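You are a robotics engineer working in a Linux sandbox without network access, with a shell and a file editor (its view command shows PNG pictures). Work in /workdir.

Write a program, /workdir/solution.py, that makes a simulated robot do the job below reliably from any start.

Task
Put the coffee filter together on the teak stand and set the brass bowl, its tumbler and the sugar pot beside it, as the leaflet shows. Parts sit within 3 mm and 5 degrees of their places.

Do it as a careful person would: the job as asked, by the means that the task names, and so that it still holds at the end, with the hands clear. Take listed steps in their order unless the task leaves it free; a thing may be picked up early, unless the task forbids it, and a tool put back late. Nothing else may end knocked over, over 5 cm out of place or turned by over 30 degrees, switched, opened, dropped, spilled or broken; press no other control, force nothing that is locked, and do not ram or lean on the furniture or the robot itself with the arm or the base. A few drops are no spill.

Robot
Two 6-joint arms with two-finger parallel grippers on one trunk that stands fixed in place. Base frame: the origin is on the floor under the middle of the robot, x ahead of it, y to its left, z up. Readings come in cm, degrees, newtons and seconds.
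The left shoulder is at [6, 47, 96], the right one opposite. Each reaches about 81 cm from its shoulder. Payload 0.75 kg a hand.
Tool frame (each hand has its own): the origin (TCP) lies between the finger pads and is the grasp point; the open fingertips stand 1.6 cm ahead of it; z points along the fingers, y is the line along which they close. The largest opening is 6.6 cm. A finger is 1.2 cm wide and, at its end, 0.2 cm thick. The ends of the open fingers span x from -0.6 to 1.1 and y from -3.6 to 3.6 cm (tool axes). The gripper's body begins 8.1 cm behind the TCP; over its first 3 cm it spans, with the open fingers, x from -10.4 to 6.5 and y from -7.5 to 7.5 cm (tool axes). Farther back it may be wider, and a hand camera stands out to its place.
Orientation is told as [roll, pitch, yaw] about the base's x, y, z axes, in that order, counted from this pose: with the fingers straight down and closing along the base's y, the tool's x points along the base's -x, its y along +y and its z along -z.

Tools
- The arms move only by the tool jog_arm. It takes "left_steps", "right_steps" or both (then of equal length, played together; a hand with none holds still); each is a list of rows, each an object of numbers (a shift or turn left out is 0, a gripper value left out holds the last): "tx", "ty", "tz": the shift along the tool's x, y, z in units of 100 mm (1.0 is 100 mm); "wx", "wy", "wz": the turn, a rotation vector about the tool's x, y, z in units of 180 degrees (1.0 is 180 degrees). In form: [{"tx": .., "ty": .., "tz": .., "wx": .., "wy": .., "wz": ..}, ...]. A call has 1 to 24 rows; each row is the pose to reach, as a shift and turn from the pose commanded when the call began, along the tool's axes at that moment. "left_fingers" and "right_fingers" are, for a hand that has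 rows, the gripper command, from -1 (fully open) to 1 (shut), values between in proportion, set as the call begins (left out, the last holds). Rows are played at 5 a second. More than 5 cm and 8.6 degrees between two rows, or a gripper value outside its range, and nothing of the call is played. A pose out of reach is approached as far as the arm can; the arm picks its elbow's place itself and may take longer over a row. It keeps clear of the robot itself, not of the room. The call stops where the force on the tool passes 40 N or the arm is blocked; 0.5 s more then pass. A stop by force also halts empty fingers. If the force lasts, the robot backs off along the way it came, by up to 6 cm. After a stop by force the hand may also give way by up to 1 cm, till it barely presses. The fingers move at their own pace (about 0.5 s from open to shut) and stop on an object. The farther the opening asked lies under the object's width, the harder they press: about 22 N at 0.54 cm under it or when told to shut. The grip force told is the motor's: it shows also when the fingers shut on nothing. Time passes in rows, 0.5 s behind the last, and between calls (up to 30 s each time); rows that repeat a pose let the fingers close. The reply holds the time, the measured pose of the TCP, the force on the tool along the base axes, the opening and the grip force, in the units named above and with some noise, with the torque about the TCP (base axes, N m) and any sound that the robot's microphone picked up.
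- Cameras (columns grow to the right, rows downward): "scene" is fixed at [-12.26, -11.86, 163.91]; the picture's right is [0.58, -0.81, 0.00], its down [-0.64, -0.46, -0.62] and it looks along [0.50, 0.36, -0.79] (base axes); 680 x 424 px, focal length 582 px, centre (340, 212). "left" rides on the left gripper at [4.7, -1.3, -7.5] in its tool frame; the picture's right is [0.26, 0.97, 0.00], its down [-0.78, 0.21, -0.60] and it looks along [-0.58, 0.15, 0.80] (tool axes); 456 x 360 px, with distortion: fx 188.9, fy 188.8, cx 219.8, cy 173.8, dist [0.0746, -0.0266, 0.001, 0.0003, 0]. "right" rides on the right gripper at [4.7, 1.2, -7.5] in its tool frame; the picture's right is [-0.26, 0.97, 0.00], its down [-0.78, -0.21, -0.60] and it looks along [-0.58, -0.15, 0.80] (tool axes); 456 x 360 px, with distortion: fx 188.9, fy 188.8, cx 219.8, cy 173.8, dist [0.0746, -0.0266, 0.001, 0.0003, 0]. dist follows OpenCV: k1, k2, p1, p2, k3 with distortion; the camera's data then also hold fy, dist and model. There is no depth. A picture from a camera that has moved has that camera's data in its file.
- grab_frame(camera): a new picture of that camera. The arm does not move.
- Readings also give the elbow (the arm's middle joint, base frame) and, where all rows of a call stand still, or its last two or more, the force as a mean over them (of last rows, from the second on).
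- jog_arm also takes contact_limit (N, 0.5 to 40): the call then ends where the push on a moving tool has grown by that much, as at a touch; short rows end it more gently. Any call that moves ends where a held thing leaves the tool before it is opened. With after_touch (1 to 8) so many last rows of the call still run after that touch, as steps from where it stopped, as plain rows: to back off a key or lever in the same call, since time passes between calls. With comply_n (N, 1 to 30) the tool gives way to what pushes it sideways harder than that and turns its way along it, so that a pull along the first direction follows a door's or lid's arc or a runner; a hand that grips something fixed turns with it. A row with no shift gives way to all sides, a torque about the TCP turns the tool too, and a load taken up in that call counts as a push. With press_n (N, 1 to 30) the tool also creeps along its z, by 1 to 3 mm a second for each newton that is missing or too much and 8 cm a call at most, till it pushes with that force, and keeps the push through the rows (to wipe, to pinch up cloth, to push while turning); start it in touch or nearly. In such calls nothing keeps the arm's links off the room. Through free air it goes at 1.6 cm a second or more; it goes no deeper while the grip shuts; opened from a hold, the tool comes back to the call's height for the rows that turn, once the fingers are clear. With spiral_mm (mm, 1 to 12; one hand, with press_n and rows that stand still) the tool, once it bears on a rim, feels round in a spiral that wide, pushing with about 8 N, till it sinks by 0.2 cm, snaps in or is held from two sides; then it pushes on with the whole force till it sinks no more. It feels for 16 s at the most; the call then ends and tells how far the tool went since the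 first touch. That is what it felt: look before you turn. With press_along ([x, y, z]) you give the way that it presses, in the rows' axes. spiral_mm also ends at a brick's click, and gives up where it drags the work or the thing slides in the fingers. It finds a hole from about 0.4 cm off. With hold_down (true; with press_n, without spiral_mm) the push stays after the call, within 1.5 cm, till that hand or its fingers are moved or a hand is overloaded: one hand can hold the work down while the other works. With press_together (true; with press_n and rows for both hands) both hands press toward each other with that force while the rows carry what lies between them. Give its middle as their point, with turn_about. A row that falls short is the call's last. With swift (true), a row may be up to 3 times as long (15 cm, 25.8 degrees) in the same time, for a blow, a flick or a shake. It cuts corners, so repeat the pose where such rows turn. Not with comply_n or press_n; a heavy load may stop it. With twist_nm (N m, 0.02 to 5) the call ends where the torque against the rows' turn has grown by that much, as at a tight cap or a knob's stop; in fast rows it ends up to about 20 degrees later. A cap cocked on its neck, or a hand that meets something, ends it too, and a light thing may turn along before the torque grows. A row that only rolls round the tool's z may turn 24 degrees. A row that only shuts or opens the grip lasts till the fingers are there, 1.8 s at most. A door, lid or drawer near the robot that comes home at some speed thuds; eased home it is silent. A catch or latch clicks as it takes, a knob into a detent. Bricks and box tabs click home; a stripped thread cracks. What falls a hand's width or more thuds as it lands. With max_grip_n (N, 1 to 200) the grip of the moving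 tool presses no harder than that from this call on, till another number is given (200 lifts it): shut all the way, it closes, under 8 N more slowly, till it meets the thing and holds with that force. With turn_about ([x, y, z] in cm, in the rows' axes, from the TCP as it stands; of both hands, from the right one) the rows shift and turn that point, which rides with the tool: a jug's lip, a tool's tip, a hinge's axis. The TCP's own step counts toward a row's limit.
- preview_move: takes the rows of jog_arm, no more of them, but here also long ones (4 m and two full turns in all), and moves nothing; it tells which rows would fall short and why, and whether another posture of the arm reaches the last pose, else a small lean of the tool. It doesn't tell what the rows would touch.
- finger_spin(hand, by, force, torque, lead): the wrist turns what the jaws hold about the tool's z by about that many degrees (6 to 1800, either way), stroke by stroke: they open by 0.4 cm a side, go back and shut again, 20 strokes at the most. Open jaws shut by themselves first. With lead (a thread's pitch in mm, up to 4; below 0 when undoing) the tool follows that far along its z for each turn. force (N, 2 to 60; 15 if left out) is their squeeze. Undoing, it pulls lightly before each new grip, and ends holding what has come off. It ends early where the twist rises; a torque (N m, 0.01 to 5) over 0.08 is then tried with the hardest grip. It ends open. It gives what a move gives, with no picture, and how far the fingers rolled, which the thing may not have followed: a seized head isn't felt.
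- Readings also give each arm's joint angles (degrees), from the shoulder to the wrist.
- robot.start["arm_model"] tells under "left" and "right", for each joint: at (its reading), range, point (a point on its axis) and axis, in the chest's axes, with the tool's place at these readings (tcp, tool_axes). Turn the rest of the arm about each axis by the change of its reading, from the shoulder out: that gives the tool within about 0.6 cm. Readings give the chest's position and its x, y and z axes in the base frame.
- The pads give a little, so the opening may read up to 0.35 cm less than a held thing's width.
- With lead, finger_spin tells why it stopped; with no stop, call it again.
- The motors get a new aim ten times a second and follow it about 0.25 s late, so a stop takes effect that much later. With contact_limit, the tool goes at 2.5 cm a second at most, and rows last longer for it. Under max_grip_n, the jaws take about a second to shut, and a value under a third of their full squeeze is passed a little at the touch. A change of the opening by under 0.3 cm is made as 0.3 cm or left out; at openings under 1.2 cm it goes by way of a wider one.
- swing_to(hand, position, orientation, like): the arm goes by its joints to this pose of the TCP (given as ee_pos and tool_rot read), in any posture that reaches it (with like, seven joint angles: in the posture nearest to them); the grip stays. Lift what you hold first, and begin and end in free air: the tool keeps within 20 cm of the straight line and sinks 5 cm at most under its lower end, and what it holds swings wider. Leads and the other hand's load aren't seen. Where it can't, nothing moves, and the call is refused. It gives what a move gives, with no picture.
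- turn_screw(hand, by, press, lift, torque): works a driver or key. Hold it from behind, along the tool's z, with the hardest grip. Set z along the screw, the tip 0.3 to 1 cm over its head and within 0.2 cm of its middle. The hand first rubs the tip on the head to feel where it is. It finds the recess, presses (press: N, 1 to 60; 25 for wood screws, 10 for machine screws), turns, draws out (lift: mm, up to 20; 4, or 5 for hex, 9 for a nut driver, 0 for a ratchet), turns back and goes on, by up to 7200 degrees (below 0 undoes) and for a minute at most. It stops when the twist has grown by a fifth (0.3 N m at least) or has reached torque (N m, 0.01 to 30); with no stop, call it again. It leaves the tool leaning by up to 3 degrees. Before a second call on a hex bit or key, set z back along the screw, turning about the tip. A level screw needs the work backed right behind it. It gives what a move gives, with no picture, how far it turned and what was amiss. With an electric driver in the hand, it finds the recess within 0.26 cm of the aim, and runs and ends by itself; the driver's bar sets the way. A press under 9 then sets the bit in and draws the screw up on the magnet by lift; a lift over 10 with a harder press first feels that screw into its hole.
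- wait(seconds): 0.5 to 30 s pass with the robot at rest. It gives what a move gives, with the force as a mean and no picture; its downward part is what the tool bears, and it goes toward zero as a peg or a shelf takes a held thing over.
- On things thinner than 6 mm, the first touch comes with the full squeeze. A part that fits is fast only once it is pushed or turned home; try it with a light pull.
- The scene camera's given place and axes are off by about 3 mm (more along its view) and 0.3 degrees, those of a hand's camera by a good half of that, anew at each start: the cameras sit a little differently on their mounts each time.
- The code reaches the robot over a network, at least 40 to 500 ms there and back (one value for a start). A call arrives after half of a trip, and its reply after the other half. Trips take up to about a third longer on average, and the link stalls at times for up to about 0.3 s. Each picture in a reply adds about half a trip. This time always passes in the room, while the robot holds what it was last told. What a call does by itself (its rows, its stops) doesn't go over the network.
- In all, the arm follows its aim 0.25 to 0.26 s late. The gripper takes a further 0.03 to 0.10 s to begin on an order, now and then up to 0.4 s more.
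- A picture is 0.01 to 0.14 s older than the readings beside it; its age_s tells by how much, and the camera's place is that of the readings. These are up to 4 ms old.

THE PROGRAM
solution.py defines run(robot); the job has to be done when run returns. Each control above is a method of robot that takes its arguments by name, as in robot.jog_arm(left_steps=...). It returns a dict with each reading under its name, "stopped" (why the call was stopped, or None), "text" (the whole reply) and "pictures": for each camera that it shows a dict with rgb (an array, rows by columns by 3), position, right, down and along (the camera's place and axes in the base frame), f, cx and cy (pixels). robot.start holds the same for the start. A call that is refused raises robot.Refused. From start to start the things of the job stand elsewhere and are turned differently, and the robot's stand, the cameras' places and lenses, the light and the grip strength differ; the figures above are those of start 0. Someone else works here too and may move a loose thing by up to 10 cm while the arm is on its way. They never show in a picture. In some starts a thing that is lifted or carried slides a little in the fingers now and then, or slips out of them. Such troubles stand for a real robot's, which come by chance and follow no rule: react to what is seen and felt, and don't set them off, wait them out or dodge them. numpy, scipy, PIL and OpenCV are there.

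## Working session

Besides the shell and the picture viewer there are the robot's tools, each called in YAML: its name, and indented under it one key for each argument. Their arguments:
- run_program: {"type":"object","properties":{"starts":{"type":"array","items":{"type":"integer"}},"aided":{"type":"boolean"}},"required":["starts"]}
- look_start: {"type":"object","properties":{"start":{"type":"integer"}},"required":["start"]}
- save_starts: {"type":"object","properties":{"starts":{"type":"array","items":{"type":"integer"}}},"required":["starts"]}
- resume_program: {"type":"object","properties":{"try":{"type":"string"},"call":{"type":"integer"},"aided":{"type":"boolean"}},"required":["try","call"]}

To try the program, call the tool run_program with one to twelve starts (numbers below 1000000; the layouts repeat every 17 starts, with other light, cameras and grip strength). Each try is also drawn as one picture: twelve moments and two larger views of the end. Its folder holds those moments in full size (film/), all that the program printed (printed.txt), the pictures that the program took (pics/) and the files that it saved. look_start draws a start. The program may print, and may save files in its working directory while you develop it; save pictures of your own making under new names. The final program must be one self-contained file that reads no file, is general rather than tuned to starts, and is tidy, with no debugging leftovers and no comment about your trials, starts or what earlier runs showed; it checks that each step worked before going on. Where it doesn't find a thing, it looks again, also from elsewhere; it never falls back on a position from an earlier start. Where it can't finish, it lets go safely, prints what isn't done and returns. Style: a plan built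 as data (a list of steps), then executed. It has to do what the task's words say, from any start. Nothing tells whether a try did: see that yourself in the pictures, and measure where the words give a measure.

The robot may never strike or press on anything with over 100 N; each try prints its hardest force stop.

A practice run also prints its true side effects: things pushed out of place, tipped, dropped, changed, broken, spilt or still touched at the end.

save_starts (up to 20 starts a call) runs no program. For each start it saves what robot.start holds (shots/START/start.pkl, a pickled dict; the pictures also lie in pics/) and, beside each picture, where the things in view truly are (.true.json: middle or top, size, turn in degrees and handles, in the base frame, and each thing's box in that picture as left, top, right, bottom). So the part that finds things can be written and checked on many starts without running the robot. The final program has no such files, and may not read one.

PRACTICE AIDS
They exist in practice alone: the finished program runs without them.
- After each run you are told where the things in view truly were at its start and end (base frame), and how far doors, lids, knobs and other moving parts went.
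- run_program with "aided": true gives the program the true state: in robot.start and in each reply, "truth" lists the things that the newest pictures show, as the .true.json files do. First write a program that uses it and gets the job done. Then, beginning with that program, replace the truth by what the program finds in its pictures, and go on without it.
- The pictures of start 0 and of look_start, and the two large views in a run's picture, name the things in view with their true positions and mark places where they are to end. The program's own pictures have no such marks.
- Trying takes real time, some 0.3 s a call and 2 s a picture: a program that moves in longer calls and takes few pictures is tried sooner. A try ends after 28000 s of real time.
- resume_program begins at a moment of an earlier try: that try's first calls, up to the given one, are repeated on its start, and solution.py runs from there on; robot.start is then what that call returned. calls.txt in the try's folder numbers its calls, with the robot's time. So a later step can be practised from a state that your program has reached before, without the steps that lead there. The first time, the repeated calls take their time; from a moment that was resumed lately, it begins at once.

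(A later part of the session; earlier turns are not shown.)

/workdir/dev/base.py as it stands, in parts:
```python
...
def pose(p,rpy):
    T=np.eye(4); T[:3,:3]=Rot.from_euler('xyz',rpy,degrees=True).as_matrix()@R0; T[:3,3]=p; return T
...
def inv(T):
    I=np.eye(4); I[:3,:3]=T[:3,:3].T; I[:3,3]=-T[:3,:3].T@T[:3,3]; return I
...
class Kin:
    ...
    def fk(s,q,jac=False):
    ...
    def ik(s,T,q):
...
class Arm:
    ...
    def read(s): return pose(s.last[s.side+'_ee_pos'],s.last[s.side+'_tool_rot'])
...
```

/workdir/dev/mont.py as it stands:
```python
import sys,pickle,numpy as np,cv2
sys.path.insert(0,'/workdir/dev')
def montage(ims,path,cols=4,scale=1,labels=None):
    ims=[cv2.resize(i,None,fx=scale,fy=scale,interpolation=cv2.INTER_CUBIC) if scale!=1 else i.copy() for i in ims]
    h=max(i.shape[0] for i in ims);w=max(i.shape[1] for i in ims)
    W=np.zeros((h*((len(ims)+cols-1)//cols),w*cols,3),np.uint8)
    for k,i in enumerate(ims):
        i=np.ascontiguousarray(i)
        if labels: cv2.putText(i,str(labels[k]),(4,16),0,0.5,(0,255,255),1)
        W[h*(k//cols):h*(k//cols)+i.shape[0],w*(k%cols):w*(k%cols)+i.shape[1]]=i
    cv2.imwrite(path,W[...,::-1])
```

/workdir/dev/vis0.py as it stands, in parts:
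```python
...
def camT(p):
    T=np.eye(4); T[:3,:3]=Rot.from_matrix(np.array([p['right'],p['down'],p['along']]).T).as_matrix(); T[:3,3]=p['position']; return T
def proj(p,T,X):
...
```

View /workdir/pics/m8.png

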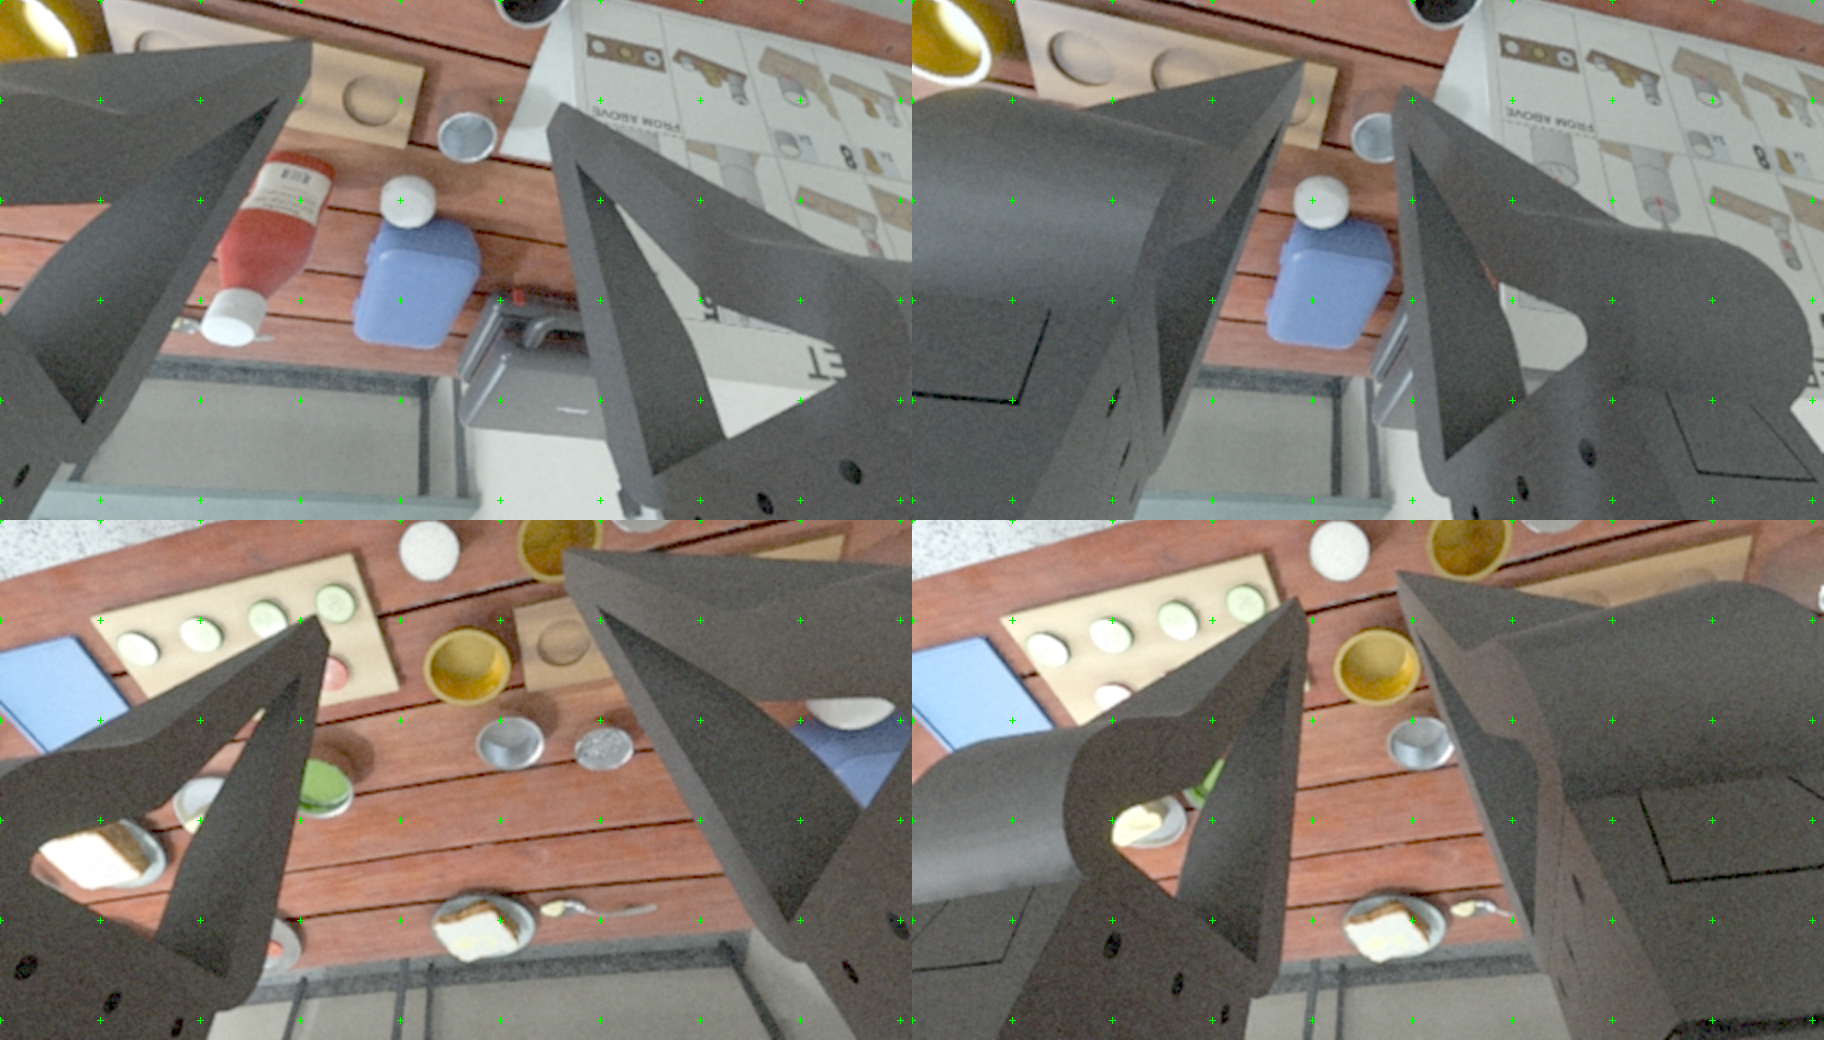

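```bash
cd /workdir; cat > dev/g1.py <<'EOF'
import sys; sys.path.insert(0,'/workdir/dev')
from base import *; from mont import *; from vis0 import *
np.set_printoptions(precision=2,suppress=True,linewidth=200)
D=pickle.load(open(f'/workdir/runs/007_start4/log.pkl','rb'))
P=[e for e in D['log'] if e['kind']=='pic']
def bp(k,u,v,sg,ox=0,oy=0):
    e=P[k];p=e['pic'];s=e['side'];W=pose(e['r'][s+'_ee_pos'],e['r'][s+'_tool_rot']);M=inv(W)@camT(p)
    K=np.array([[p['f'],0,p['cx']],[0,p['fy'],p['cy']],[0,0,1]])
    n=cv2.undistortPoints(np.array([[[(u-ox)/2,(v-oy)/2+100]]],float),K,p['dist'])[0,0]; d=M[:3,:3]@np.r_[n,1]
    y=sg*e['r'][s+'_opening']/2; return M[:3,3]+d*(y-M[1,3])/d[1]
for a in [(1,310,40,-1),(1,310,76,-1),(1,100,435,-1),(1,278,98,-1),(1,85,420,-1),(1,562,102,1),(1,548,122,1),(1,630,485,1),(1,578,165,1),(1,655,473,1),(1,845,370,1),(1,800,245,1),
  (3,1405,85,1,912),(3,1393,105,1,912),(3,1425,470,1,912),(3,1530,210,1,912),(3,1590,330,1,912),(3,1447,460,1,912),
  (6,315,615,-1,0,520),(6,330,642,-1,0,520),(6,248,990,-1,0,520),(6,40,745+100,-1,0,520),(6,567,548,1,0,520),(6,565,585,1,0,520),(6,770,935,1,0,520),(8,1295,598,-1,912,520),(8,1307,622,-1,912,520),(8,1272,985,-1,912,520),(8,1180,715,-1,912,520),(8,1100,740,-1,912,520),(8,1066,810,-1,912,520),(8,1085,875,-1,912,520)]: print(a,bp(*a))
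EOF
python dev/g1.py
```

```text
(1, 310, 40, -1) [ 1.05 -3.3   0.49]
(1, 310, 76, -1) [ 0.07 -3.3   0.68]
(1, 100, 435, -1) [-0.21 -3.3  -6.21]
(1, 278, 98, -1) [ 0.76 -3.3  -1.56]
(1, 85, 420, -1) [ 0.24 -3.3  -6.24]
(1, 562, 102, 1) [0.48 3.3  1.72]
(1, 548, 122, 1) [-0.33  3.3   1.9 ]
(1, 630, 485, 1) [-1.82  3.3  -5.84]
(1, 578, 165, 1) [ 0.02  3.3  -0.52]
(1, 655, 473, 1) [-1.18  3.3  -5.85]
(1, 845, 370, 1) [ 1.96  3.3  -5.82]
(1, 800, 245, 1) [ 2.45  3.3  -4.75]
(3, 1405, 85, 1, 912) [0.47 1.3  1.74]
(3, 1393, 105, 1, 912) [-0.43  1.3   2.16]
(3, 1425, 470, 1, 912) [-1.39  1.3  -5.91]
(3, 1530, 210, 1, 912) [ 2.31  1.3  -4.63]
(3, 1590, 330, 1, 912) [ 2.27  1.3  -5.91]
(3, 1447, 460, 1, 912) [-0.68  1.3  -5.99]
(6, 315, 615, -1, 0, 520) [ 0.64 -3.3   1.67]
(6, 330, 642, -1, 0, 520) [-0.29 -3.3   1.71]
(6, 248, 990, -1, 0, 520) [-1.64 -3.3  -5.67]
(6, 40, 845, -1, 0, 520) [ 2.14 -3.3  -5.49]
(6, 567, 548, 1, 0, 520) [0.97 3.3  1.14]
(6, 565, 585, 1, 0, 520) [-0.16  3.3   1.56]
(6, 770, 935, 1, 0, 520) [-0.59  3.3  -5.9 ]
(8, 1295, 598, -1, 912, 520) [ 0.67 -1.3   1.59]
(8, 1307, 622, -1, 912, 520) [-0.23 -1.3   1.85]
(8, 1272, 985, -1, 912, 520) [-1.15 -1.3  -5.93]
(8, 1180, 715, -1, 912, 520) [ 2.27 -1.3  -4.46]
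(8, 1100, 740, -1, 912, 520) [ 2.88 -1.3  -5.35]
(8, 1066, 810, -1, 912, 520) [ 2.77 -1.3  -5.91]
(8, 1085, 875, -1, 912, 520) [ 2.35 -1.31 -6.16]
```

```bash
cd /workdir; cat > dev/h1.py <<'EOF'
import sys; sys.path.insert(0,'/workdir/dev')
from base import *
np.set_printoptions(precision=2,suppress=True,linewidth=200)
def tau(K,q):
    T,Jm,P=K.fk(q,True)
    return -np.array([ (np.cross(Jm[3:,k],sum(m*(c-P[k]) for m,c,j in [(0.8,(P[1]+P[2])/2,1),(0.6,(P[2]+P[4])/2,2),(0.3,P[4],3),(0.8,T[:3,3]-11*T[:3,2]-1.8*T[:3,0],5)] if j>=k)))[2] for k in range(6)])/10
for run in ['004_start0','007_start4','007_start8','007_start11','007_start14']:
    D=pickle.load(open(f'/workdir/runs/{run}/log.pkl','rb'))
    for side in ('left','right'):
        K=Kin(D['start'],side); prev=None; rows=[]
        for e in D['log']:
            if e['kind']=='pic' or e['side']!=side: continue
            if 'reach' in e['r']['text']: break
            q0=np.array(e['r'][side+'_joint angles'])[J]
            q=K.ik(pose(e['r'][side+'_ee_pos'],e['r'][side+'_tool_rot']),q0); c=K.ik(e['cmd'],q)
            if prev is not None:
                M=prev.copy(); D_=inv(e['cmd'])@prev; M=np.eye(4); M[:3,3]=D_[:3,3]*.15; M[:3,:3]=Rot.from_rotvec(Rot.from_matrix(D_[:3,:3]).as_rotvec()*.15).as_matrix()
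                d=c-K.ik(e['cmd']@M,c)
                rows.append((c-q,tau(K,q),d))
            prev=e['cmd']
        out=[]
        for j in range(6):
            R=[(r[0][j],r[1][j],np.sign(r[2][j])) for r in rows if abs(r[2][j])>0.3]
            if len(R)<3: out.append('   -   '); continue
            R=np.array(R); A=R[:,1:]; x=np.linalg.solve(A.T@A+np.diag([.05,1e-3]),A.T@R[:,0]); out.append('%d: g%.2f h%.2f s%.2f n%d'%(j,x[0],x[1],(R[:,0]-A@x).std(),len(R)))
        print(run[4:],side[0],' | '.join(out))
print(np.array([r[1] for r in rows]))
EOF
python dev/h1.py
```

```text
start0 l 0: g0.00 h0.12 s0.21 n11 | 1: g-0.08 h0.65 s0.26 n18 | 2: g0.07 h0.39 s0.42 n17 | 3: g0.07 h0.32 s0.16 n3 | 4: g-0.52 h0.07 s0.23 n20 | 5: g0.02 h0.18 s0.19 n14
start0 r    -    |    -    | 2: g0.10 h-0.27 s0.12 n3 |    -    | 4: g-1.09 h-0.11 s0.10 n3 |    -   
start4 l 0: g0.00 h-0.03 s0.24 n5 | 1: g0.05 h0.29 s0.26 n6 | 2: g-0.12 h0.50 s0.32 n5 | 3: g-0.40 h0.18 s0.05 n3 | 4: g1.94 h0.06 s0.10 n5 | 5: g0.07 h-0.03 s0.37 n6
start4 r 0: g0.00 h-0.04 s0.45 n5 | 1: g0.03 h0.25 s0.34 n6 | 2: g-0.10 h0.24 s0.21 n6 |    -    | 4: g1.34 h0.21 s0.16 n6 | 5: g0.06 h0.08 s0.46 n5
start8 l 0: g0.00 h0.19 s0.22 n6 | 1: g0.12 h0.04 s0.20 n4 | 2: g-0.09 h0.53 s0.40 n4 |    -    | 4: g0.81 h0.21 s0.13 n5 | 5: g0.02 h0.17 s0.19 n6
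start8 r 0: g0.00 h-0.26 s0.54 n6 | 1: g0.13 h0.13 s0.42 n6 | 2: g-0.08 h0.50 s0.32 n5 |    -    | 4: g1.27 h0.20 s0.24 n5 | 5: g0.14 h-0.20 s0.49 n6
start11 l 0: g0.00 h-0.06 s0.34 n6 | 1: g0.09 h0.16 s0.32 n6 | 2: g-0.12 h0.42 s0.32 n5 | 3: g-0.36 h0.14 s0.08 n3 | 4: g0.44 h0.18 s0.25 n5 | 5: g0.08 h-0.07 s0.24 n6
start11 r 0: g0.00 h0.05 s0.27 n6 | 1: g0.07 h0.05 s0.28 n5 | 2: g-0.09 h0.27 s0.36 n4 |    -    | 4: g1.68 h0.25 s0.17 n5 | 5: g-0.00 h0.12 s0.29 n6
start14 l 0: g0.00 h0.16 s0.22 n5 | 1: g0.16 h0.07 s0.33 n5 | 2: g-0.23 h0.39 s0.17 n5 | 3: g0.35 h0.23 s0.07 n3 | 4: g2.45 h0.18 s0.10 n5 | 5: g0.02 h0.24 s0.17 n6
start14 r 0: g0.00 h-0.21 s0.26 n5 | 1: g0.02 h0.49 s0.18 n6 | 2: g-0.03 h0.57 s0.30 n5 |    -    | 4: g0.68 h0.18 s0.10 n5 | 5: g0.02 h-0.12 s0.20 n5
[[-0.    2.15  4.29  0.03  0.14  0.  ]
 [-0.    3.46  4.27  0.1   0.1   0.  ]
 [-0.    6.5   4.25  0.06  0.05 -0.  ]
 [-0.    6.5   4.25  0.06  0.05  0.  ]
 [-0.    6.5   4.25  0.07  0.05 -0.  ]
 [-0.    6.5   4.25  0.06  0.05 -0.  ]
 [-0.    5.58  4.09  0.1   0.09 -0.  ]
 [-0.    3.54  4.27  0.1   0.09 -0.  ]
 [-0.    2.23  4.28  0.03  0.14  0.  ]]
```

```bash
cd /workdir; cat dev/e3.py; cat dev/a6.py; python dev/a6.py | head -70
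```

```text
def run(robot):
    log=[]
    try:
        L=Arm(robot,'left',log); R=Arm(robot,'right',log)
        R.swing(pose([25,-40,105],[0,0,0])); L.last=R.last
        base=pose([44,20,96],[0,-20,-35])
        L.swing(pose([36,24,102],[0,-20,-35])); L.line(base)
        q0=L.kin.ik(base,L.q())
        for j in range(6):
            for d in list(np.arange(1,11)*0.15)+list(1.5-np.arange(1,15)*0.15):
                q=q0.copy(); q[j]+=d; L.swing(L.kin.fk(q))
            L.swing(base)
        for i in range(15): L.wait(0.5)
        for i in range(25): L.line(base,hold=0)
        for i in range(15): L.wait(0.5)
        for i in range(15): L.line(base,hold=8)
    finally:
        pickle.dump(dict(log=log,start=robot.start),open('log.pkl','wb'))
import sys; sys.path.insert(0,'/workdir/dev')
from base import *; import cv2
np.set_printoptions(precision=2,suppress=True,linewidth=200)
D=pickle.load(open('/workdir/runs/006_start0/log.pkl','rb'))
K=Kin(D['start'],'left'); QC=[];QM=[];E=[]
for e in D['log'][2:]:
    r=e['r'];s='left'
    T=pose(r[s+'_ee_pos'],r[s+'_tool_rot']); q=np.array(r[s+'_joint angles'])[J]
    QM.append(K.ik(T,q)); QC.append(K.ik(e['cmd'],q)); E.append(T[:3,3]-e['cmd'][:3,3])
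QC,QM,E=map(np.array,(QC,QM,E))
im=np.full((7*180,1400,3),255,'uint8')
for j in range(7):
    y0=180*j+130
    cv2.line(im,(0,y0),(1400,y0),(200,200,200))
    for v,c in [(QC[:,j]-QC[0,j],(0,0,0)),(QM[:,j]-QC[0,j],(0,0,255))] if j<6 else [(E[:,0]*2,(0,0,255)),(E[:,1]*2,(0,160,0)),(E[:,2]*2+1,(255,0,0))]:
        P=np.c_[10+np.arange(len(v))*6.2,y0-v*60].astype('int32'); cv2.polylines(im,[P],False,c,1,cv2.LINE_AA)
for k in [151,166,191,206]: cv2.line(im,(int(10+k*6.2),0),(int(10+k*6.2),1400),(200,200,200))
cv2.imwrite('/tmp/m0.png',im)
for a,b in [(151,166),(166,191),(191,206),(206,221)]: print(E[a:b].std(0),np.diff(E[a:b],axis=0).std(0))
[0.   0.01 0.  ] [0. 0. 0.]
[0. 0. 0.] [0. 0. 0.]
[0. 0. 0.] [0. 0. 0.]
[0. 0. 0.] [0. 0. 0.]
```

View /tmp/m0.png

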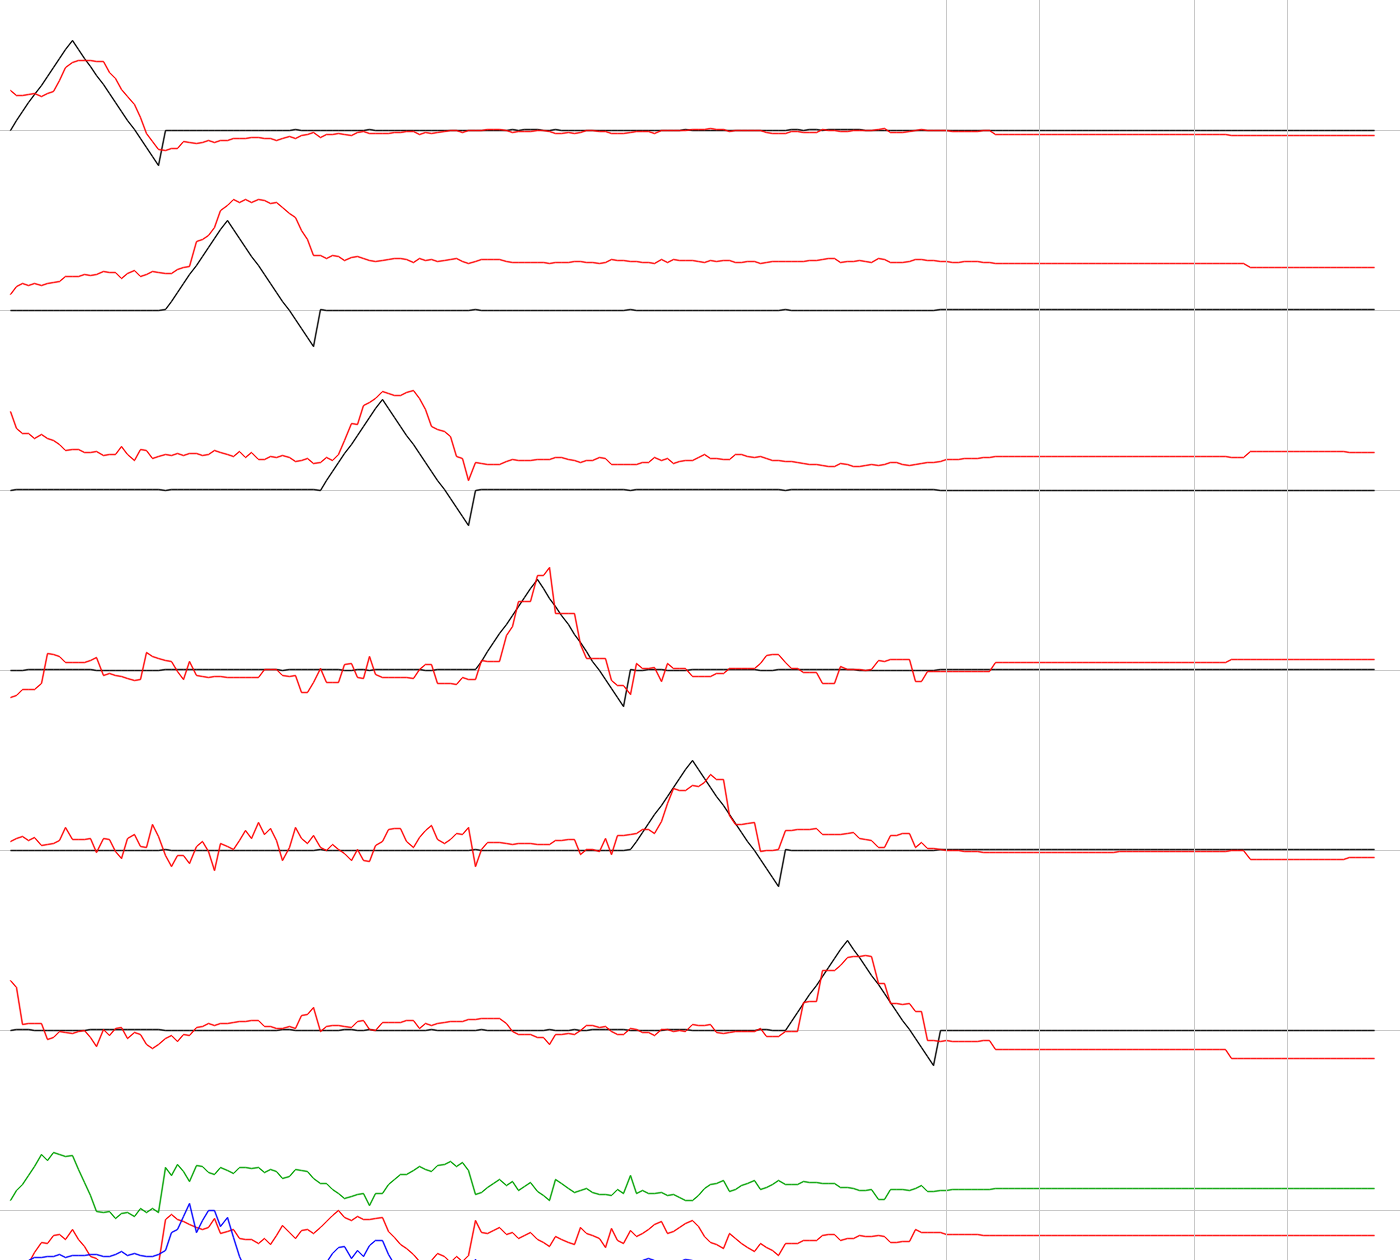

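```bash
mkdir -p /workdir/src; cd /workdir/src; cat > 1_geometry.py <<'EOF'
"""Put the coffee filter together on its stand and set bowl, tumbler and sugar pot beside it.

The stand is the reference for everything: each picture of it tells where the camera, and so
the soft arm, truly is.  Parts are found by colour and outline, measured by fitting their edges,
measured again in the hand, and lowered into their seats in small corrected moves.
Lengths are in cm, angles in degrees, places in the base frame.
"""
import itertools
from collections import namedtuple

import cv2
import numpy as np
from scipy.linalg import block_diag
from scipy.ndimage import gaussian_filter1d
from scipy.spatial.transform import Rotation

TABLE = 76.0
UP = np.array([0.0, 0.0, 1.0])
FINGERS_DOWN = np.diag([-1.0, 1.0, -1.0])


class Trouble(Exception):
    """Something did not work out; the step may be tried again."""


# ---------------------------------------------------------------------------------- geometry

def turn(degrees):
    """Rotation matrices of rotation vectors."""
    flat = Rotation.from_rotvec(np.radians(degrees).reshape(-1, 3))
    return flat.as_matrix().reshape(np.shape(degrees) + (3,))


def angles(rotation):
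    """Rotation vectors of rotation matrices."""
    flat = Rotation.from_matrix(rotation.reshape(-1, 3, 3))
    return np.degrees(flat.as_rotvec()).reshape(rotation.shape[:-1])


def frame(place, rotation=np.eye(3)):
    matrix = np.zeros(np.broadcast_shapes(np.shape(place)[:-1], rotation.shape[:-2]) + (4, 4))
    matrix[..., :3, :3], matrix[..., :3, 3], matrix[..., 3, 3] = rotation, place, 1
    return matrix


def nudge(step):
    """The frame of a shift and a rotation vector."""
    return frame(step[..., :3], turn(step[..., 3:6]))


def step_of(matrix):
    return np.concatenate([matrix[..., :3, 3], angles(matrix[..., :3, :3])], -1)


def inverse(matrix):
    return np.linalg.inv(matrix)


def carry(matrix, points):
    """Points of a frame, told in the frame around it."""
    return points @ np.swapaxes(matrix[..., :3, :3], -1, -2) + matrix[..., None, :3, 3]


def tool_frame(pose):
    """The frame of [x, y, z, roll, pitch, yaw], as the robot counts these."""
    pose = np.asarray(pose, float)
    flat = Rotation.from_euler('xyz', pose[..., 3:].reshape(-1, 3), degrees=True)
    return frame(pose[..., :3], flat.as_matrix().reshape(pose.shape[:-1] + (3, 3)) @ FINGERS_DOWN)


def tool_pose(matrix):
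    rotation = Rotation.from_matrix(matrix[:3, :3] @ FINGERS_DOWN)
    return np.r_[matrix[:3, 3], rotation.as_euler('xyz', degrees=True)]


def length(vectors):
    return np.linalg.norm(vectors, axis=-1)


def tilt_of(matrix):
    return np.degrees(np.arccos(np.clip(matrix[2, 2], -1, 1)))


def ring(radius, z, count=72, centre=(0, 0)):
    """A closed anticlockwise polygon."""
    angle = np.linspace(0, 2 * np.pi, count + 1)
    return np.c_[centre[0] + radius * np.cos(angle), centre[1] + radius * np.sin(angle),
                 np.full(count + 1, z)]


EOF
cat > 2_things.py <<'EOF'
# ------------------------------------------------------------------------------------ things
# A shape tells its edges as seen from an eye: pairs of a polyline and a sign, which is 1 where
# the side to the left of the line is the brighter one, -1 where it is darker, 0 if unknown.

class Stand:
    name = 'teak stand'
    half_depth, half_width, height = 5.0, 14.0, 1.8
    recess_depth = 0.6
    recesses = {'left recess': (9.5, 3.05), 'middle recess': (0.0, 3.55),
                'right recess': (-9.5, 2.75)}
    discs = np.zeros((0, 2))

    def edges(self, eye):
        corners = np.array([[-1, -1, 1], [1, -1, 1], [1, 1, 1], [-1, 1, 1]]) * [
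            self.half_depth, self.half_width, self.height]
        lines = [(ring(radius, self.height, 60, (0, y)), -1)
                 for y, radius in self.recesses.values()]
        for start, end in zip(corners, np.roll(corners, -1, 0)):
            line = np.linspace(start, end, int(2.2 * length(end - start)))
            outward = np.cross(end - start, UP) / length(end - start)
            rays = eye - line
            face = self.height * (rays @ outward) / length(rays) ** 2
            if face.mean() < 0.002 or face.mean() > 0.018:
                lines.append((line, 1))
        return lines


class Part:
    """A turned part: its profile as (radius, height), and its circular edges with their signs."""

    def __init__(self, name, profile, rings, colour, hold, width):
        self.name, self.rings, self.colour, self.hold, self.width = name, rings, colour, hold, width
        self.profile = np.array(profile, float)
        self.radius, self.height = self.profile.max(0)
        self.discs = np.vstack([np.linspace(a, b, 2 + int(b[1] - a[1]))
                                for a, b in zip(self.profile, self.profile[1:])])

    def edges(self, eye):
        return [(ring(radius, z, int(12 + 22 * radius)), sign) for radius, z, sign in self.rings]


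class Fingers:
    """The two fingers at an opening, in the tool's frame."""
    discs = np.zeros((0, 2))
    back_edge = np.array([[0.55, 0.2, 1.6], [1.55, 1.9, -3.4]])
    front_edge = np.array([[-0.5, 0.0, 1.6], [-1.5, 0.0, -5.4]])
    blade = np.array([[0.6, 0, 1.7], [0.6, 0.25, 1.7], [-0.6, 0, 1.7], [-0.6, 0.25, 1.7],
                      [-1.7, 0, -5.8], [1.9, 0, -5], [2.0, 2.6, -5]])
    root = np.array([[x, y, z] for y in (0, 2.7) for x, z in
                     ((2.2, -4.4), (2.9, -5.2), (2.9, -6.2), (-1.7, -5.8), (-1.7, -8.5), (1.5, -8))])

    def __init__(self, opening):
        self.opening = opening

    def on_side(self, points, side):
        return (points + [0, self.opening / 2, 0]) * [1, side, 1]

    def edges(self, eye):
        return [(np.linspace(*self.on_side(edge, side), 30)[2:], sign * side) for side in (-1, 1)
                for edge, sign in ((self.back_edge, 1), (self.front_edge, -1))]

    def hulls(self):
        return [self.on_side(hull, side) for side in (-1, 1) for hull in (self.blade, self.root)]


class Body:
    """A shape at a place that is known to within a spread of shifts and turns."""

    def __init__(self, shape, pose, spread=0.0):
        self.shape, self.pose, self.spread = shape, pose, np.zeros(6) + spread

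    @property
    def place(self):
        return self.pose[:3, 3]


STAND = Stand()
LOWER_POT = Part('lower pot', [(2.9, 0), (2.9, 6.0)],
                 [(2.9, 6.0, 1), (2.6, 6.0, 0)], 'steel', 'outside', 5.8)
UPPER_POT = Part('upper pot', [(2.5, 0), (2.5, 0.8), (2.9, 0.81), (2.9, 7.2)],
                 [(2.9, 7.2, 1), (2.6, 7.2, -1)], 'dark', 'outside', 5.8)
PLUNGER = Part('plunger', [(2.45, 0), (2.45, 0.15), (0.2, 0.16), (0.2, 2.8), (0.6, 2.81), (0.6, 3.95)],
               [(2.45, 0.15, 1)], 'steel', 'knob', 1.2)
LID = Part('lid', [(3.15, 0), (3.15, 1.2), (0.85, 1.6), (0.85, 2.7)],
           [(3.15, 1.2, 1)], 'steel', 'knob', 1.7)
BOWL = Part('brass bowl', [(3.35, 0), (3.95, 3.8), (4.4, 3.81), (4.4, 4.0)],
            [(4.4, 4.0, 1), (3.8, 4.0, 0)], 'brass', 'wall', 0.6)
TUMBLER = Part('brass tumbler', [(2.05, 0), (2.8, 7.2), (3.2, 7.21), (3.2, 7.4)],
               [(3.2, 7.4, 1), (2.65, 7.4, 0)], 'brass', 'wall', 0.55)
SUGAR_POT = Part('sugar pot', [(2.6, 0), (2.6, 4.2)],
                 [(2.6, 4.2, 1)], 'white', 'outside', 5.2)
PARTS = (LOWER_POT, UPPER_POT, PLUNGER, LID, BOWL, TUMBLER, SUGAR_POT)


EOF
cat > 3_vision.py <<'EOF'
# ------------------------------------------------------------------------------------ vision

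class Picture:
    """A picture with its lens; `pose` is the best knowledge of where it was taken from."""

    def __init__(self, data):
        self.rgb = data['rgb'].astype(np.float32)
        self.tone = cv2.GaussianBlur(np.sqrt(self.rgb + 4), (0, 0), 0.6)
        axes = np.array([data['right'], data['down'], data['along']]).T
        self.pose = frame(data['position'], Rotation.from_matrix(axes).as_matrix())
        self.focal = np.array([data['f'], data.get('fy', data['f'])])
        self.centre = np.array([data['cx'], data['cy']])
        self.distortion = data.get('dist', np.zeros(5))
        self.clear = np.zeros(self.rgb.shape[:2], np.float32)
        self.clear[3:-3, 3:-3] = 1

    def pixels(self, points):
        """Where points of the camera's frame show."""
        k1, k2, p1, p2 = self.distortion[:4]
        x, y = np.moveaxis(points[..., :2] / np.maximum(points[..., 2:], 0.05), -1, 0)
        r2 = np.minimum(x * x + y * y, 2.6)
        gain = 1 + k1 * r2 + k2 * r2 * r2
        x, y = np.clip(x, -9, 9), np.clip(y, -9, 9)
        return self.centre + self.focal * np.stack(
            [x * gain + 2 * p1 * x * y + p2 * (r2 + 2 * x * x),
             y * gain + 2 * p2 * x * y + p1 * (r2 + 2 * y * y)], -1)

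    def hide(self, corners):
        """Marks a convex solid, given in the camera's frame, as blocking the view."""
        lines = np.linspace(corners[:, None], corners[None], 8).reshape(-1, 3)
        lines = lines[lines[:, 2] > 0.3]
        hull = cv2.convexHull(self.pixels(lines).round().astype(np.int32))
        cv2.fillConvexPoly(self.clear, hull, 0)
        cv2.polylines(self.clear, [hull], True, 0, 7)


def sample(image, pixels, mode=cv2.INTER_LINEAR):
    return cv2.remap(image, pixels.astype(np.float32), None, mode)


def covered(points, eye, shape, margin):
    """Which points the shape hides from the eye, all in the shape's frame."""
    radius, z = shape.discs.T
    rise = eye[2] - points[:, 2:]
    share = (z - points[:, 2:]) / np.where(np.abs(rise) < 1e-6, 1e-6, rise)
    crossing = points[:, None, :2] + share[..., None] * (eye - points)[:, None, :2]
    return ((share > 0.002) & (share < 1) & (length(crossing) < radius + margin)).any(1)


class EdgeFit:
    """Moves shapes until their edges lie on those of a picture.

    `views` maps a stack of parameter vectors to each shape's frame as the camera sees it.
    Shapes in `unmasked` lie between the open fingers, so that those don't hide them.
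    """

    def __init__(self, picture, shapes, views, blockers=(), unmasked=()):
        self.picture, self.shapes, self.views = picture, shapes, views
        self.blockers, self.unmasked = list(blockers), unmasked

    def linearise(self, values, root):
        """Lists the visible edge points and how each moves across its edge with the values."""
        stack = self.views(np.vstack([values, values + 1e-3 * root.T]))
        solids = [(shape, views[0]) for shape, views in zip(self.shapes, stack)] + self.blockers
        rows = []
        for index, (shape, views) in enumerate(zip(self.shapes, stack)):
            lines = shape.edges(inverse(views[0])[:3, 3])
            points = np.vstack([line[:-1] for line, _ in lines])
            ahead = np.vstack([line[:-1] + 0.01 * np.diff(line, axis=0) for line, _ in lines])
            signs = np.concatenate([np.full(len(line) - 1, sign) for line, sign in lines])
            seen = carry(views, points)
            pixels = self.picture.pixels(seen)
            along = self.picture.pixels(carry(views[0], ahead)) - pixels[0]
            normals = along[:, ::-1] * [1, -1] / (length(along)[:, None] + 1e-12)
            free = shape in self.unmasked
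            shown = (seen[0, :, 2] > 0.5 * length(seen[0])) & self.open_at(pixels[:1], free)[0]
            for other, view in solids:
                back = inverse(view)
                shown &= ~covered(carry(back, seen[0]), back[:3, 3], other,
                                  -0.03 if other is shape else 0.2)
            slopes = ((pixels[1:] - pixels[0]) * normals).sum(-1).T / 1e-3
            rows.append([column[shown] for column in (
                pixels[0], normals, slopes, signs, np.full(len(signs), free),
                np.full(len(signs), index))])
        self.at, self.normals, self.slopes, self.signs, self.free, self.owner = (
            np.concatenate(column) for column in zip(*rows))

    def open_at(self, pixels, free):
        inside = (np.abs(pixels - np.array(self.picture.clear.shape[::-1]) / 2)
                  < np.array(self.picture.clear.shape[::-1]) / 2 - 3).all(-1)
        return (sample(self.picture.clear, pixels, cv2.INTER_NEAREST) > 0) | (inside & free)

    def contrast(self, reach):
        """The edge strength at half-pixel offsets across each edge point."""
        offsets = np.arange(-reach - 0.75, reach + 0.76, 0.5)
        across = self.at[:, None] + offsets[:, None] * self.normals[:, None]
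        sideways = 1.2 * self.normals[:, None, ::-1] * [1, -1]
        tone = sum(sample(self.picture.tone, across + k * sideways, cv2.INTER_CUBIC)
                   for k in (-1, 0, 1))
        slope = (tone[:, 3:] - tone[:, :-3]) / 4.5
        usable = self.open_at((across[:, 3:] + across[:, :-3]) / 2, self.free[:, None])
        usable &= self.signs[:, None] * slope[..., 1] >= 0
        return offsets[:-3] + 0.75, length(slope) * usable

    def search(self, reach, scale, start):
        """Samples ever narrower clouds of changes for the one with the most edge under it."""
        offsets, strength = self.contrast(reach)
        strength = strength / (strength + 0.5)
        _, weights, axes = np.linalg.svd(self.slopes, full_matrices=False)
        axes = axes[weights > 0.3 * np.sqrt(len(self.at))]
        slopes, rows = self.slopes @ axes.T, np.arange(len(self.at))
        mean, cloud = np.zeros(len(axes)), np.eye(len(axes)) * scale ** 2
        random = np.random.default_rng(0)
        for _ in range(8 if len(axes) else 0):
            blur = np.sqrt(np.median(((slopes @ cloud) * slopes).sum(1)))
            smooth = gaussian_filter1d(strength, max(0.5, 0.5 * blur), axis=1)
            trials = random.multivariate_normal(mean, cloud, 2000)
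            columns = np.clip(((trials @ slopes.T - offsets[0]) * 2).round(), 0, len(offsets) - 1)
            scores = smooth[rows, columns.astype(int)].sum(1)
            best = trials[np.argsort(0.3 * length(start + trials @ axes) ** 2 - scores)[:60]]
            mean, cloud = best.mean(0), 1.3 * np.atleast_2d(np.cov(best.T))
        return mean @ axes

    def refine(self, reach, start):
        """A robust least-squares step towards the nearest edges."""
        offsets, strength = self.contrast(reach + 0.5)
        rows, last = np.arange(len(strength)), len(offsets) - 2
        peak = np.clip((strength * np.exp(-0.5 * (offsets / reach) ** 2)).argmax(1), 1, last)
        for _ in range(2):
            before, here, after = (strength[rows, peak + k] for k in (-1, 0, 1))
            peak = np.clip(peak + (after > here) - (before > here), 1, last)
        before, here, after = (strength[rows, peak + k] for k in (-1, 0, 1))
        trust = (here >= np.maximum(np.maximum(before, after), 0.15)) * here / (here + 0.4)
        found = offsets[peak] + 0.25 * (before - after) / np.minimum(before - 2 * here + after, -1e-6)
        change = np.zeros(len(start))
        for _ in range(5):
            self.misses = found - self.slopes @ change
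            weights = trust * np.clip(1 - (self.misses / reach) ** 2, 0, 1) ** 2 / 0.7 ** 2
            self.information = self.slopes.T @ (weights[:, None] * self.slopes) + np.eye(len(start))
            change = np.linalg.solve(self.information, self.slopes.T @ (weights * found) - start)
        self.support = trust * (np.abs(self.misses) < 1)
        return change

    def solve(self, values, covariance):
        """The best values and their covariance; `match` then tells how well each shape fits."""
        variances, axes = np.linalg.eigh(covariance)
        root = (axes * np.sqrt(np.abs(variances)))[:, variances > 1e-10]
        moved, self.match = np.zeros(root.shape[1]), np.zeros(len(self.shapes))
        self.count = np.zeros(len(self.shapes), int)
        for stage, size in (('search', 1), ('search', 0.3), ('refine', 2.5), ('refine', 2),
                            ('refine', 1.5), ('refine', 1.5)):
            self.linearise(values + root @ moved, root)
            if len(self.at) < 12:
                return values, covariance
            reach = 3 * size * np.percentile(length(self.slopes), 90)
            if stage == 'refine':
                moved += self.refine(size, moved)
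            elif reach > 3:
                moved += self.search(int(min(reach, 45)) + 2, size, moved)
        self.count = np.bincount(self.owner, minlength=len(self.shapes))
        self.match = np.bincount(self.owner, self.support, len(self.shapes)) / (self.count + 5)
        return values + root @ moved, root @ np.linalg.solve(self.information, root.T)


EOF
cd /workdir; cat > dev/lib.py <<'EOF'
import glob,pickle,sys,json
sys.path.insert(0,'/workdir/dev')
from mont import montage
for f in sorted(glob.glob('/workdir/src/[0-9]*.py')): exec(compile(open(f).read(),f,'exec'))
np.set_printoptions(precision=2,suppress=True,linewidth=200)
def overlay(fit,s=2,gamma=.7):
    p=fit.picture
    im=cv2.resize(((p.rgb/255.)**gamma*255*(0.6+0.4*p.clear[...,None])).astype('uint8'),None,fx=s,fy=s,interpolation=cv2.INTER_CUBIC)
    sup=getattr(fit,'support',np.zeros(len(fit.at)))
    for u,k in zip(fit.at,sup if len(sup)==len(fit.at) else np.zeros(len(fit.at))):
        cv2.circle(im,tuple(((u+0.5)*s-0.5).round().astype(int)),1,(0,255,0) if k>0 else (255,0,255),-1)
    return im
def things(t):
    t=t['things'] if isinstance(t,dict) else t
    return {x['name']:x for x in t}
EOF
cat > dev/g2.py <<'EOF'
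from lib import *
data=[]
for s in (4,8,11,14):
    D=pickle.load(open(f'/workdir/runs/007_start{s}/log.pkl','rb'))
    P=[e for e in D['log'] if e['kind']=='pic']
    for side,ks in (('left',(1,2)),('right',(6,7))):
        L=[]
        for k in ks:
            e=P[k]; p=Picture(e['pic']); W=tool_frame(e['r'][side+'_ee_pos']+e['r'][side+'_tool_rot']); L.append((p,inverse(W)@p.pose,e['r'][side+'_opening']))
        data.append(L)
sig=np.array([.2,.2,.2,.2,.2,.2])
def run(p,M,o,x,cov):
    F=Fingers(o); f=EdgeFit(p,[F],lambda X:[inverse(frame(X[:,:3])@M@frame(np.zeros(3),turn(X[:,3:])))],unmasked=[F]); return (f,)+f.solve(x,cov)
g0=np.r_[Fingers.back_edge[:,:2].ravel(),Fingers.front_edge[:,:2].ravel()]; g=g0.copy()
def setg(g): Fingers.back_edge[:,:2]=g[:4].reshape(2,2); Fingers.front_edge[:,:2]=g[4:].reshape(2,2)
for it in range(6):
    H=np.eye(8)/0.3**2; b=(g0-g)/0.3**2; ims=[]
    for L in data:
        Hx=np.diag(1/sig**2); Hxg=np.zeros((6,8)); bx=np.zeros(6); xs=[]
        f,x,c=run(*L[0],np.zeros(6),np.diag(sig**2)*(4 if it<2 else 1)); bx=-Hx@x
        for p,M,o in L:
            f,x2,c=run(p,M,o,x,np.diag(sig**2)*(.3 if it<2 else .05))
            r=f.misses.copy(); w=f.support/.5**2; n0=len(r); f.linearise(x2,np.eye(6))
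            if len(f.at)!=n0: continue
            Jx=f.slopes; r=r+Jx@(x2-x); at=f.at.copy(); n=f.normals.copy(); Jg=[]
            for k in range(8):
                setg(g+np.eye(8)[k]*1e-5); f.linearise(x2,np.eye(6)); Jg.append(((f.at-at)*n).sum(1)/1e-5)
            setg(g); Jg=np.array(Jg).T; xs.append((f.match[0],np.sqrt((w*f.misses**2).sum()/w.sum()),*(x2-x)[:3]))
            Hx+=Jx.T@(w[:,None]*Jx); Hxg+=Jx.T@(w[:,None]*Jg); bx+=Jx.T@(w*r); H+=Jg.T@(w[:,None]*Jg); b+=Jg.T@(w*r)
            if o>6:
                v=inverse(frame(x[:3])@M@frame(np.zeros(3),turn(x[3:])))
                if it==5:
                    for h in Fingers(o).hulls(): p.hide(carry(v,h))
                ims.append(overlay(f,1,.5))
        H-=Hxg.T@np.linalg.solve(Hx,Hxg); b-=Hxg.T@np.linalg.solve(Hx,bx)
        if it==5: print(x,np.array(xs).ravel())
    g=g+np.linalg.solve(H,b); setg(g); print(g)
montage(ims,'/workdir/pics/g2.png',cols=4)
EOF
cd dev; python g2.py
```

```text
[ 0.89 -0.19  2.07  1.36 -0.27  0.03 -1.15  0.02]
[ 0.89 -0.26  2.06  1.33 -0.25  0.05 -1.24  0.08]
[ 0.89 -0.3   1.97  1.61 -0.18 -0.   -1.48  0.2 ]
[ 0.87 -0.18  1.94  1.8  -0.11 -0.04 -1.82  0.34]
[ 0.85 -0.04  1.92  1.92 -0.09 -0.05 -2.24  0.51]
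[ 0.18  0.2   0.01  0.14  0.06 -0.17] [ 0.69  0.25 -0.   -0.   -0.    0.69  0.27  0.02  0.01  0.01]
[ 0.16 -0.06 -0.22 -0.18  0.09  0.35] [ 0.7   0.34  0.    0.   -0.    0.73  0.29  0.02 -0.03  0.08]
[ 0.37  0.08 -0.38 -0.07 -0.01 -0.03] [ 0.6   0.21  0.    0.   -0.01  0.6   0.28  0.    0.02  0.02]
[ 0.21 -0.19 -0.18 -0.08  0.14  0.25] [ 0.73  0.25  0.   -0.   -0.    0.77  0.28 -0.03 -0.01  0.07]
[-0.02 -0.16 -0.53 -0.21 -0.19 -0.21] [ 0.65  0.27  0.    0.   -0.01  0.61  0.3  -0.04 -0.03  0.1 ]
[ 0.01 -0.15  0.16 -0.15  0.59 -0.57] [ 0.74  0.35  0.   -0.    0.    0.79  0.4  -0.06  0.06  0.02]
[-0.44  0.1   0.08 -0.24 -0.01 -0.25] [ 0.64  0.38 -0.   -0.    0.    0.58  0.34 -0.02  0.01  0.08]
[-0.14  0.03  0.06 -0.18  0.1   0.15] [ 0.77  0.31  0.   -0.    0.    0.75  0.27 -0.02 -0.04  0.07]
[ 0.84  0.04  1.92  1.98 -0.11 -0.03 -2.55  0.63]
```

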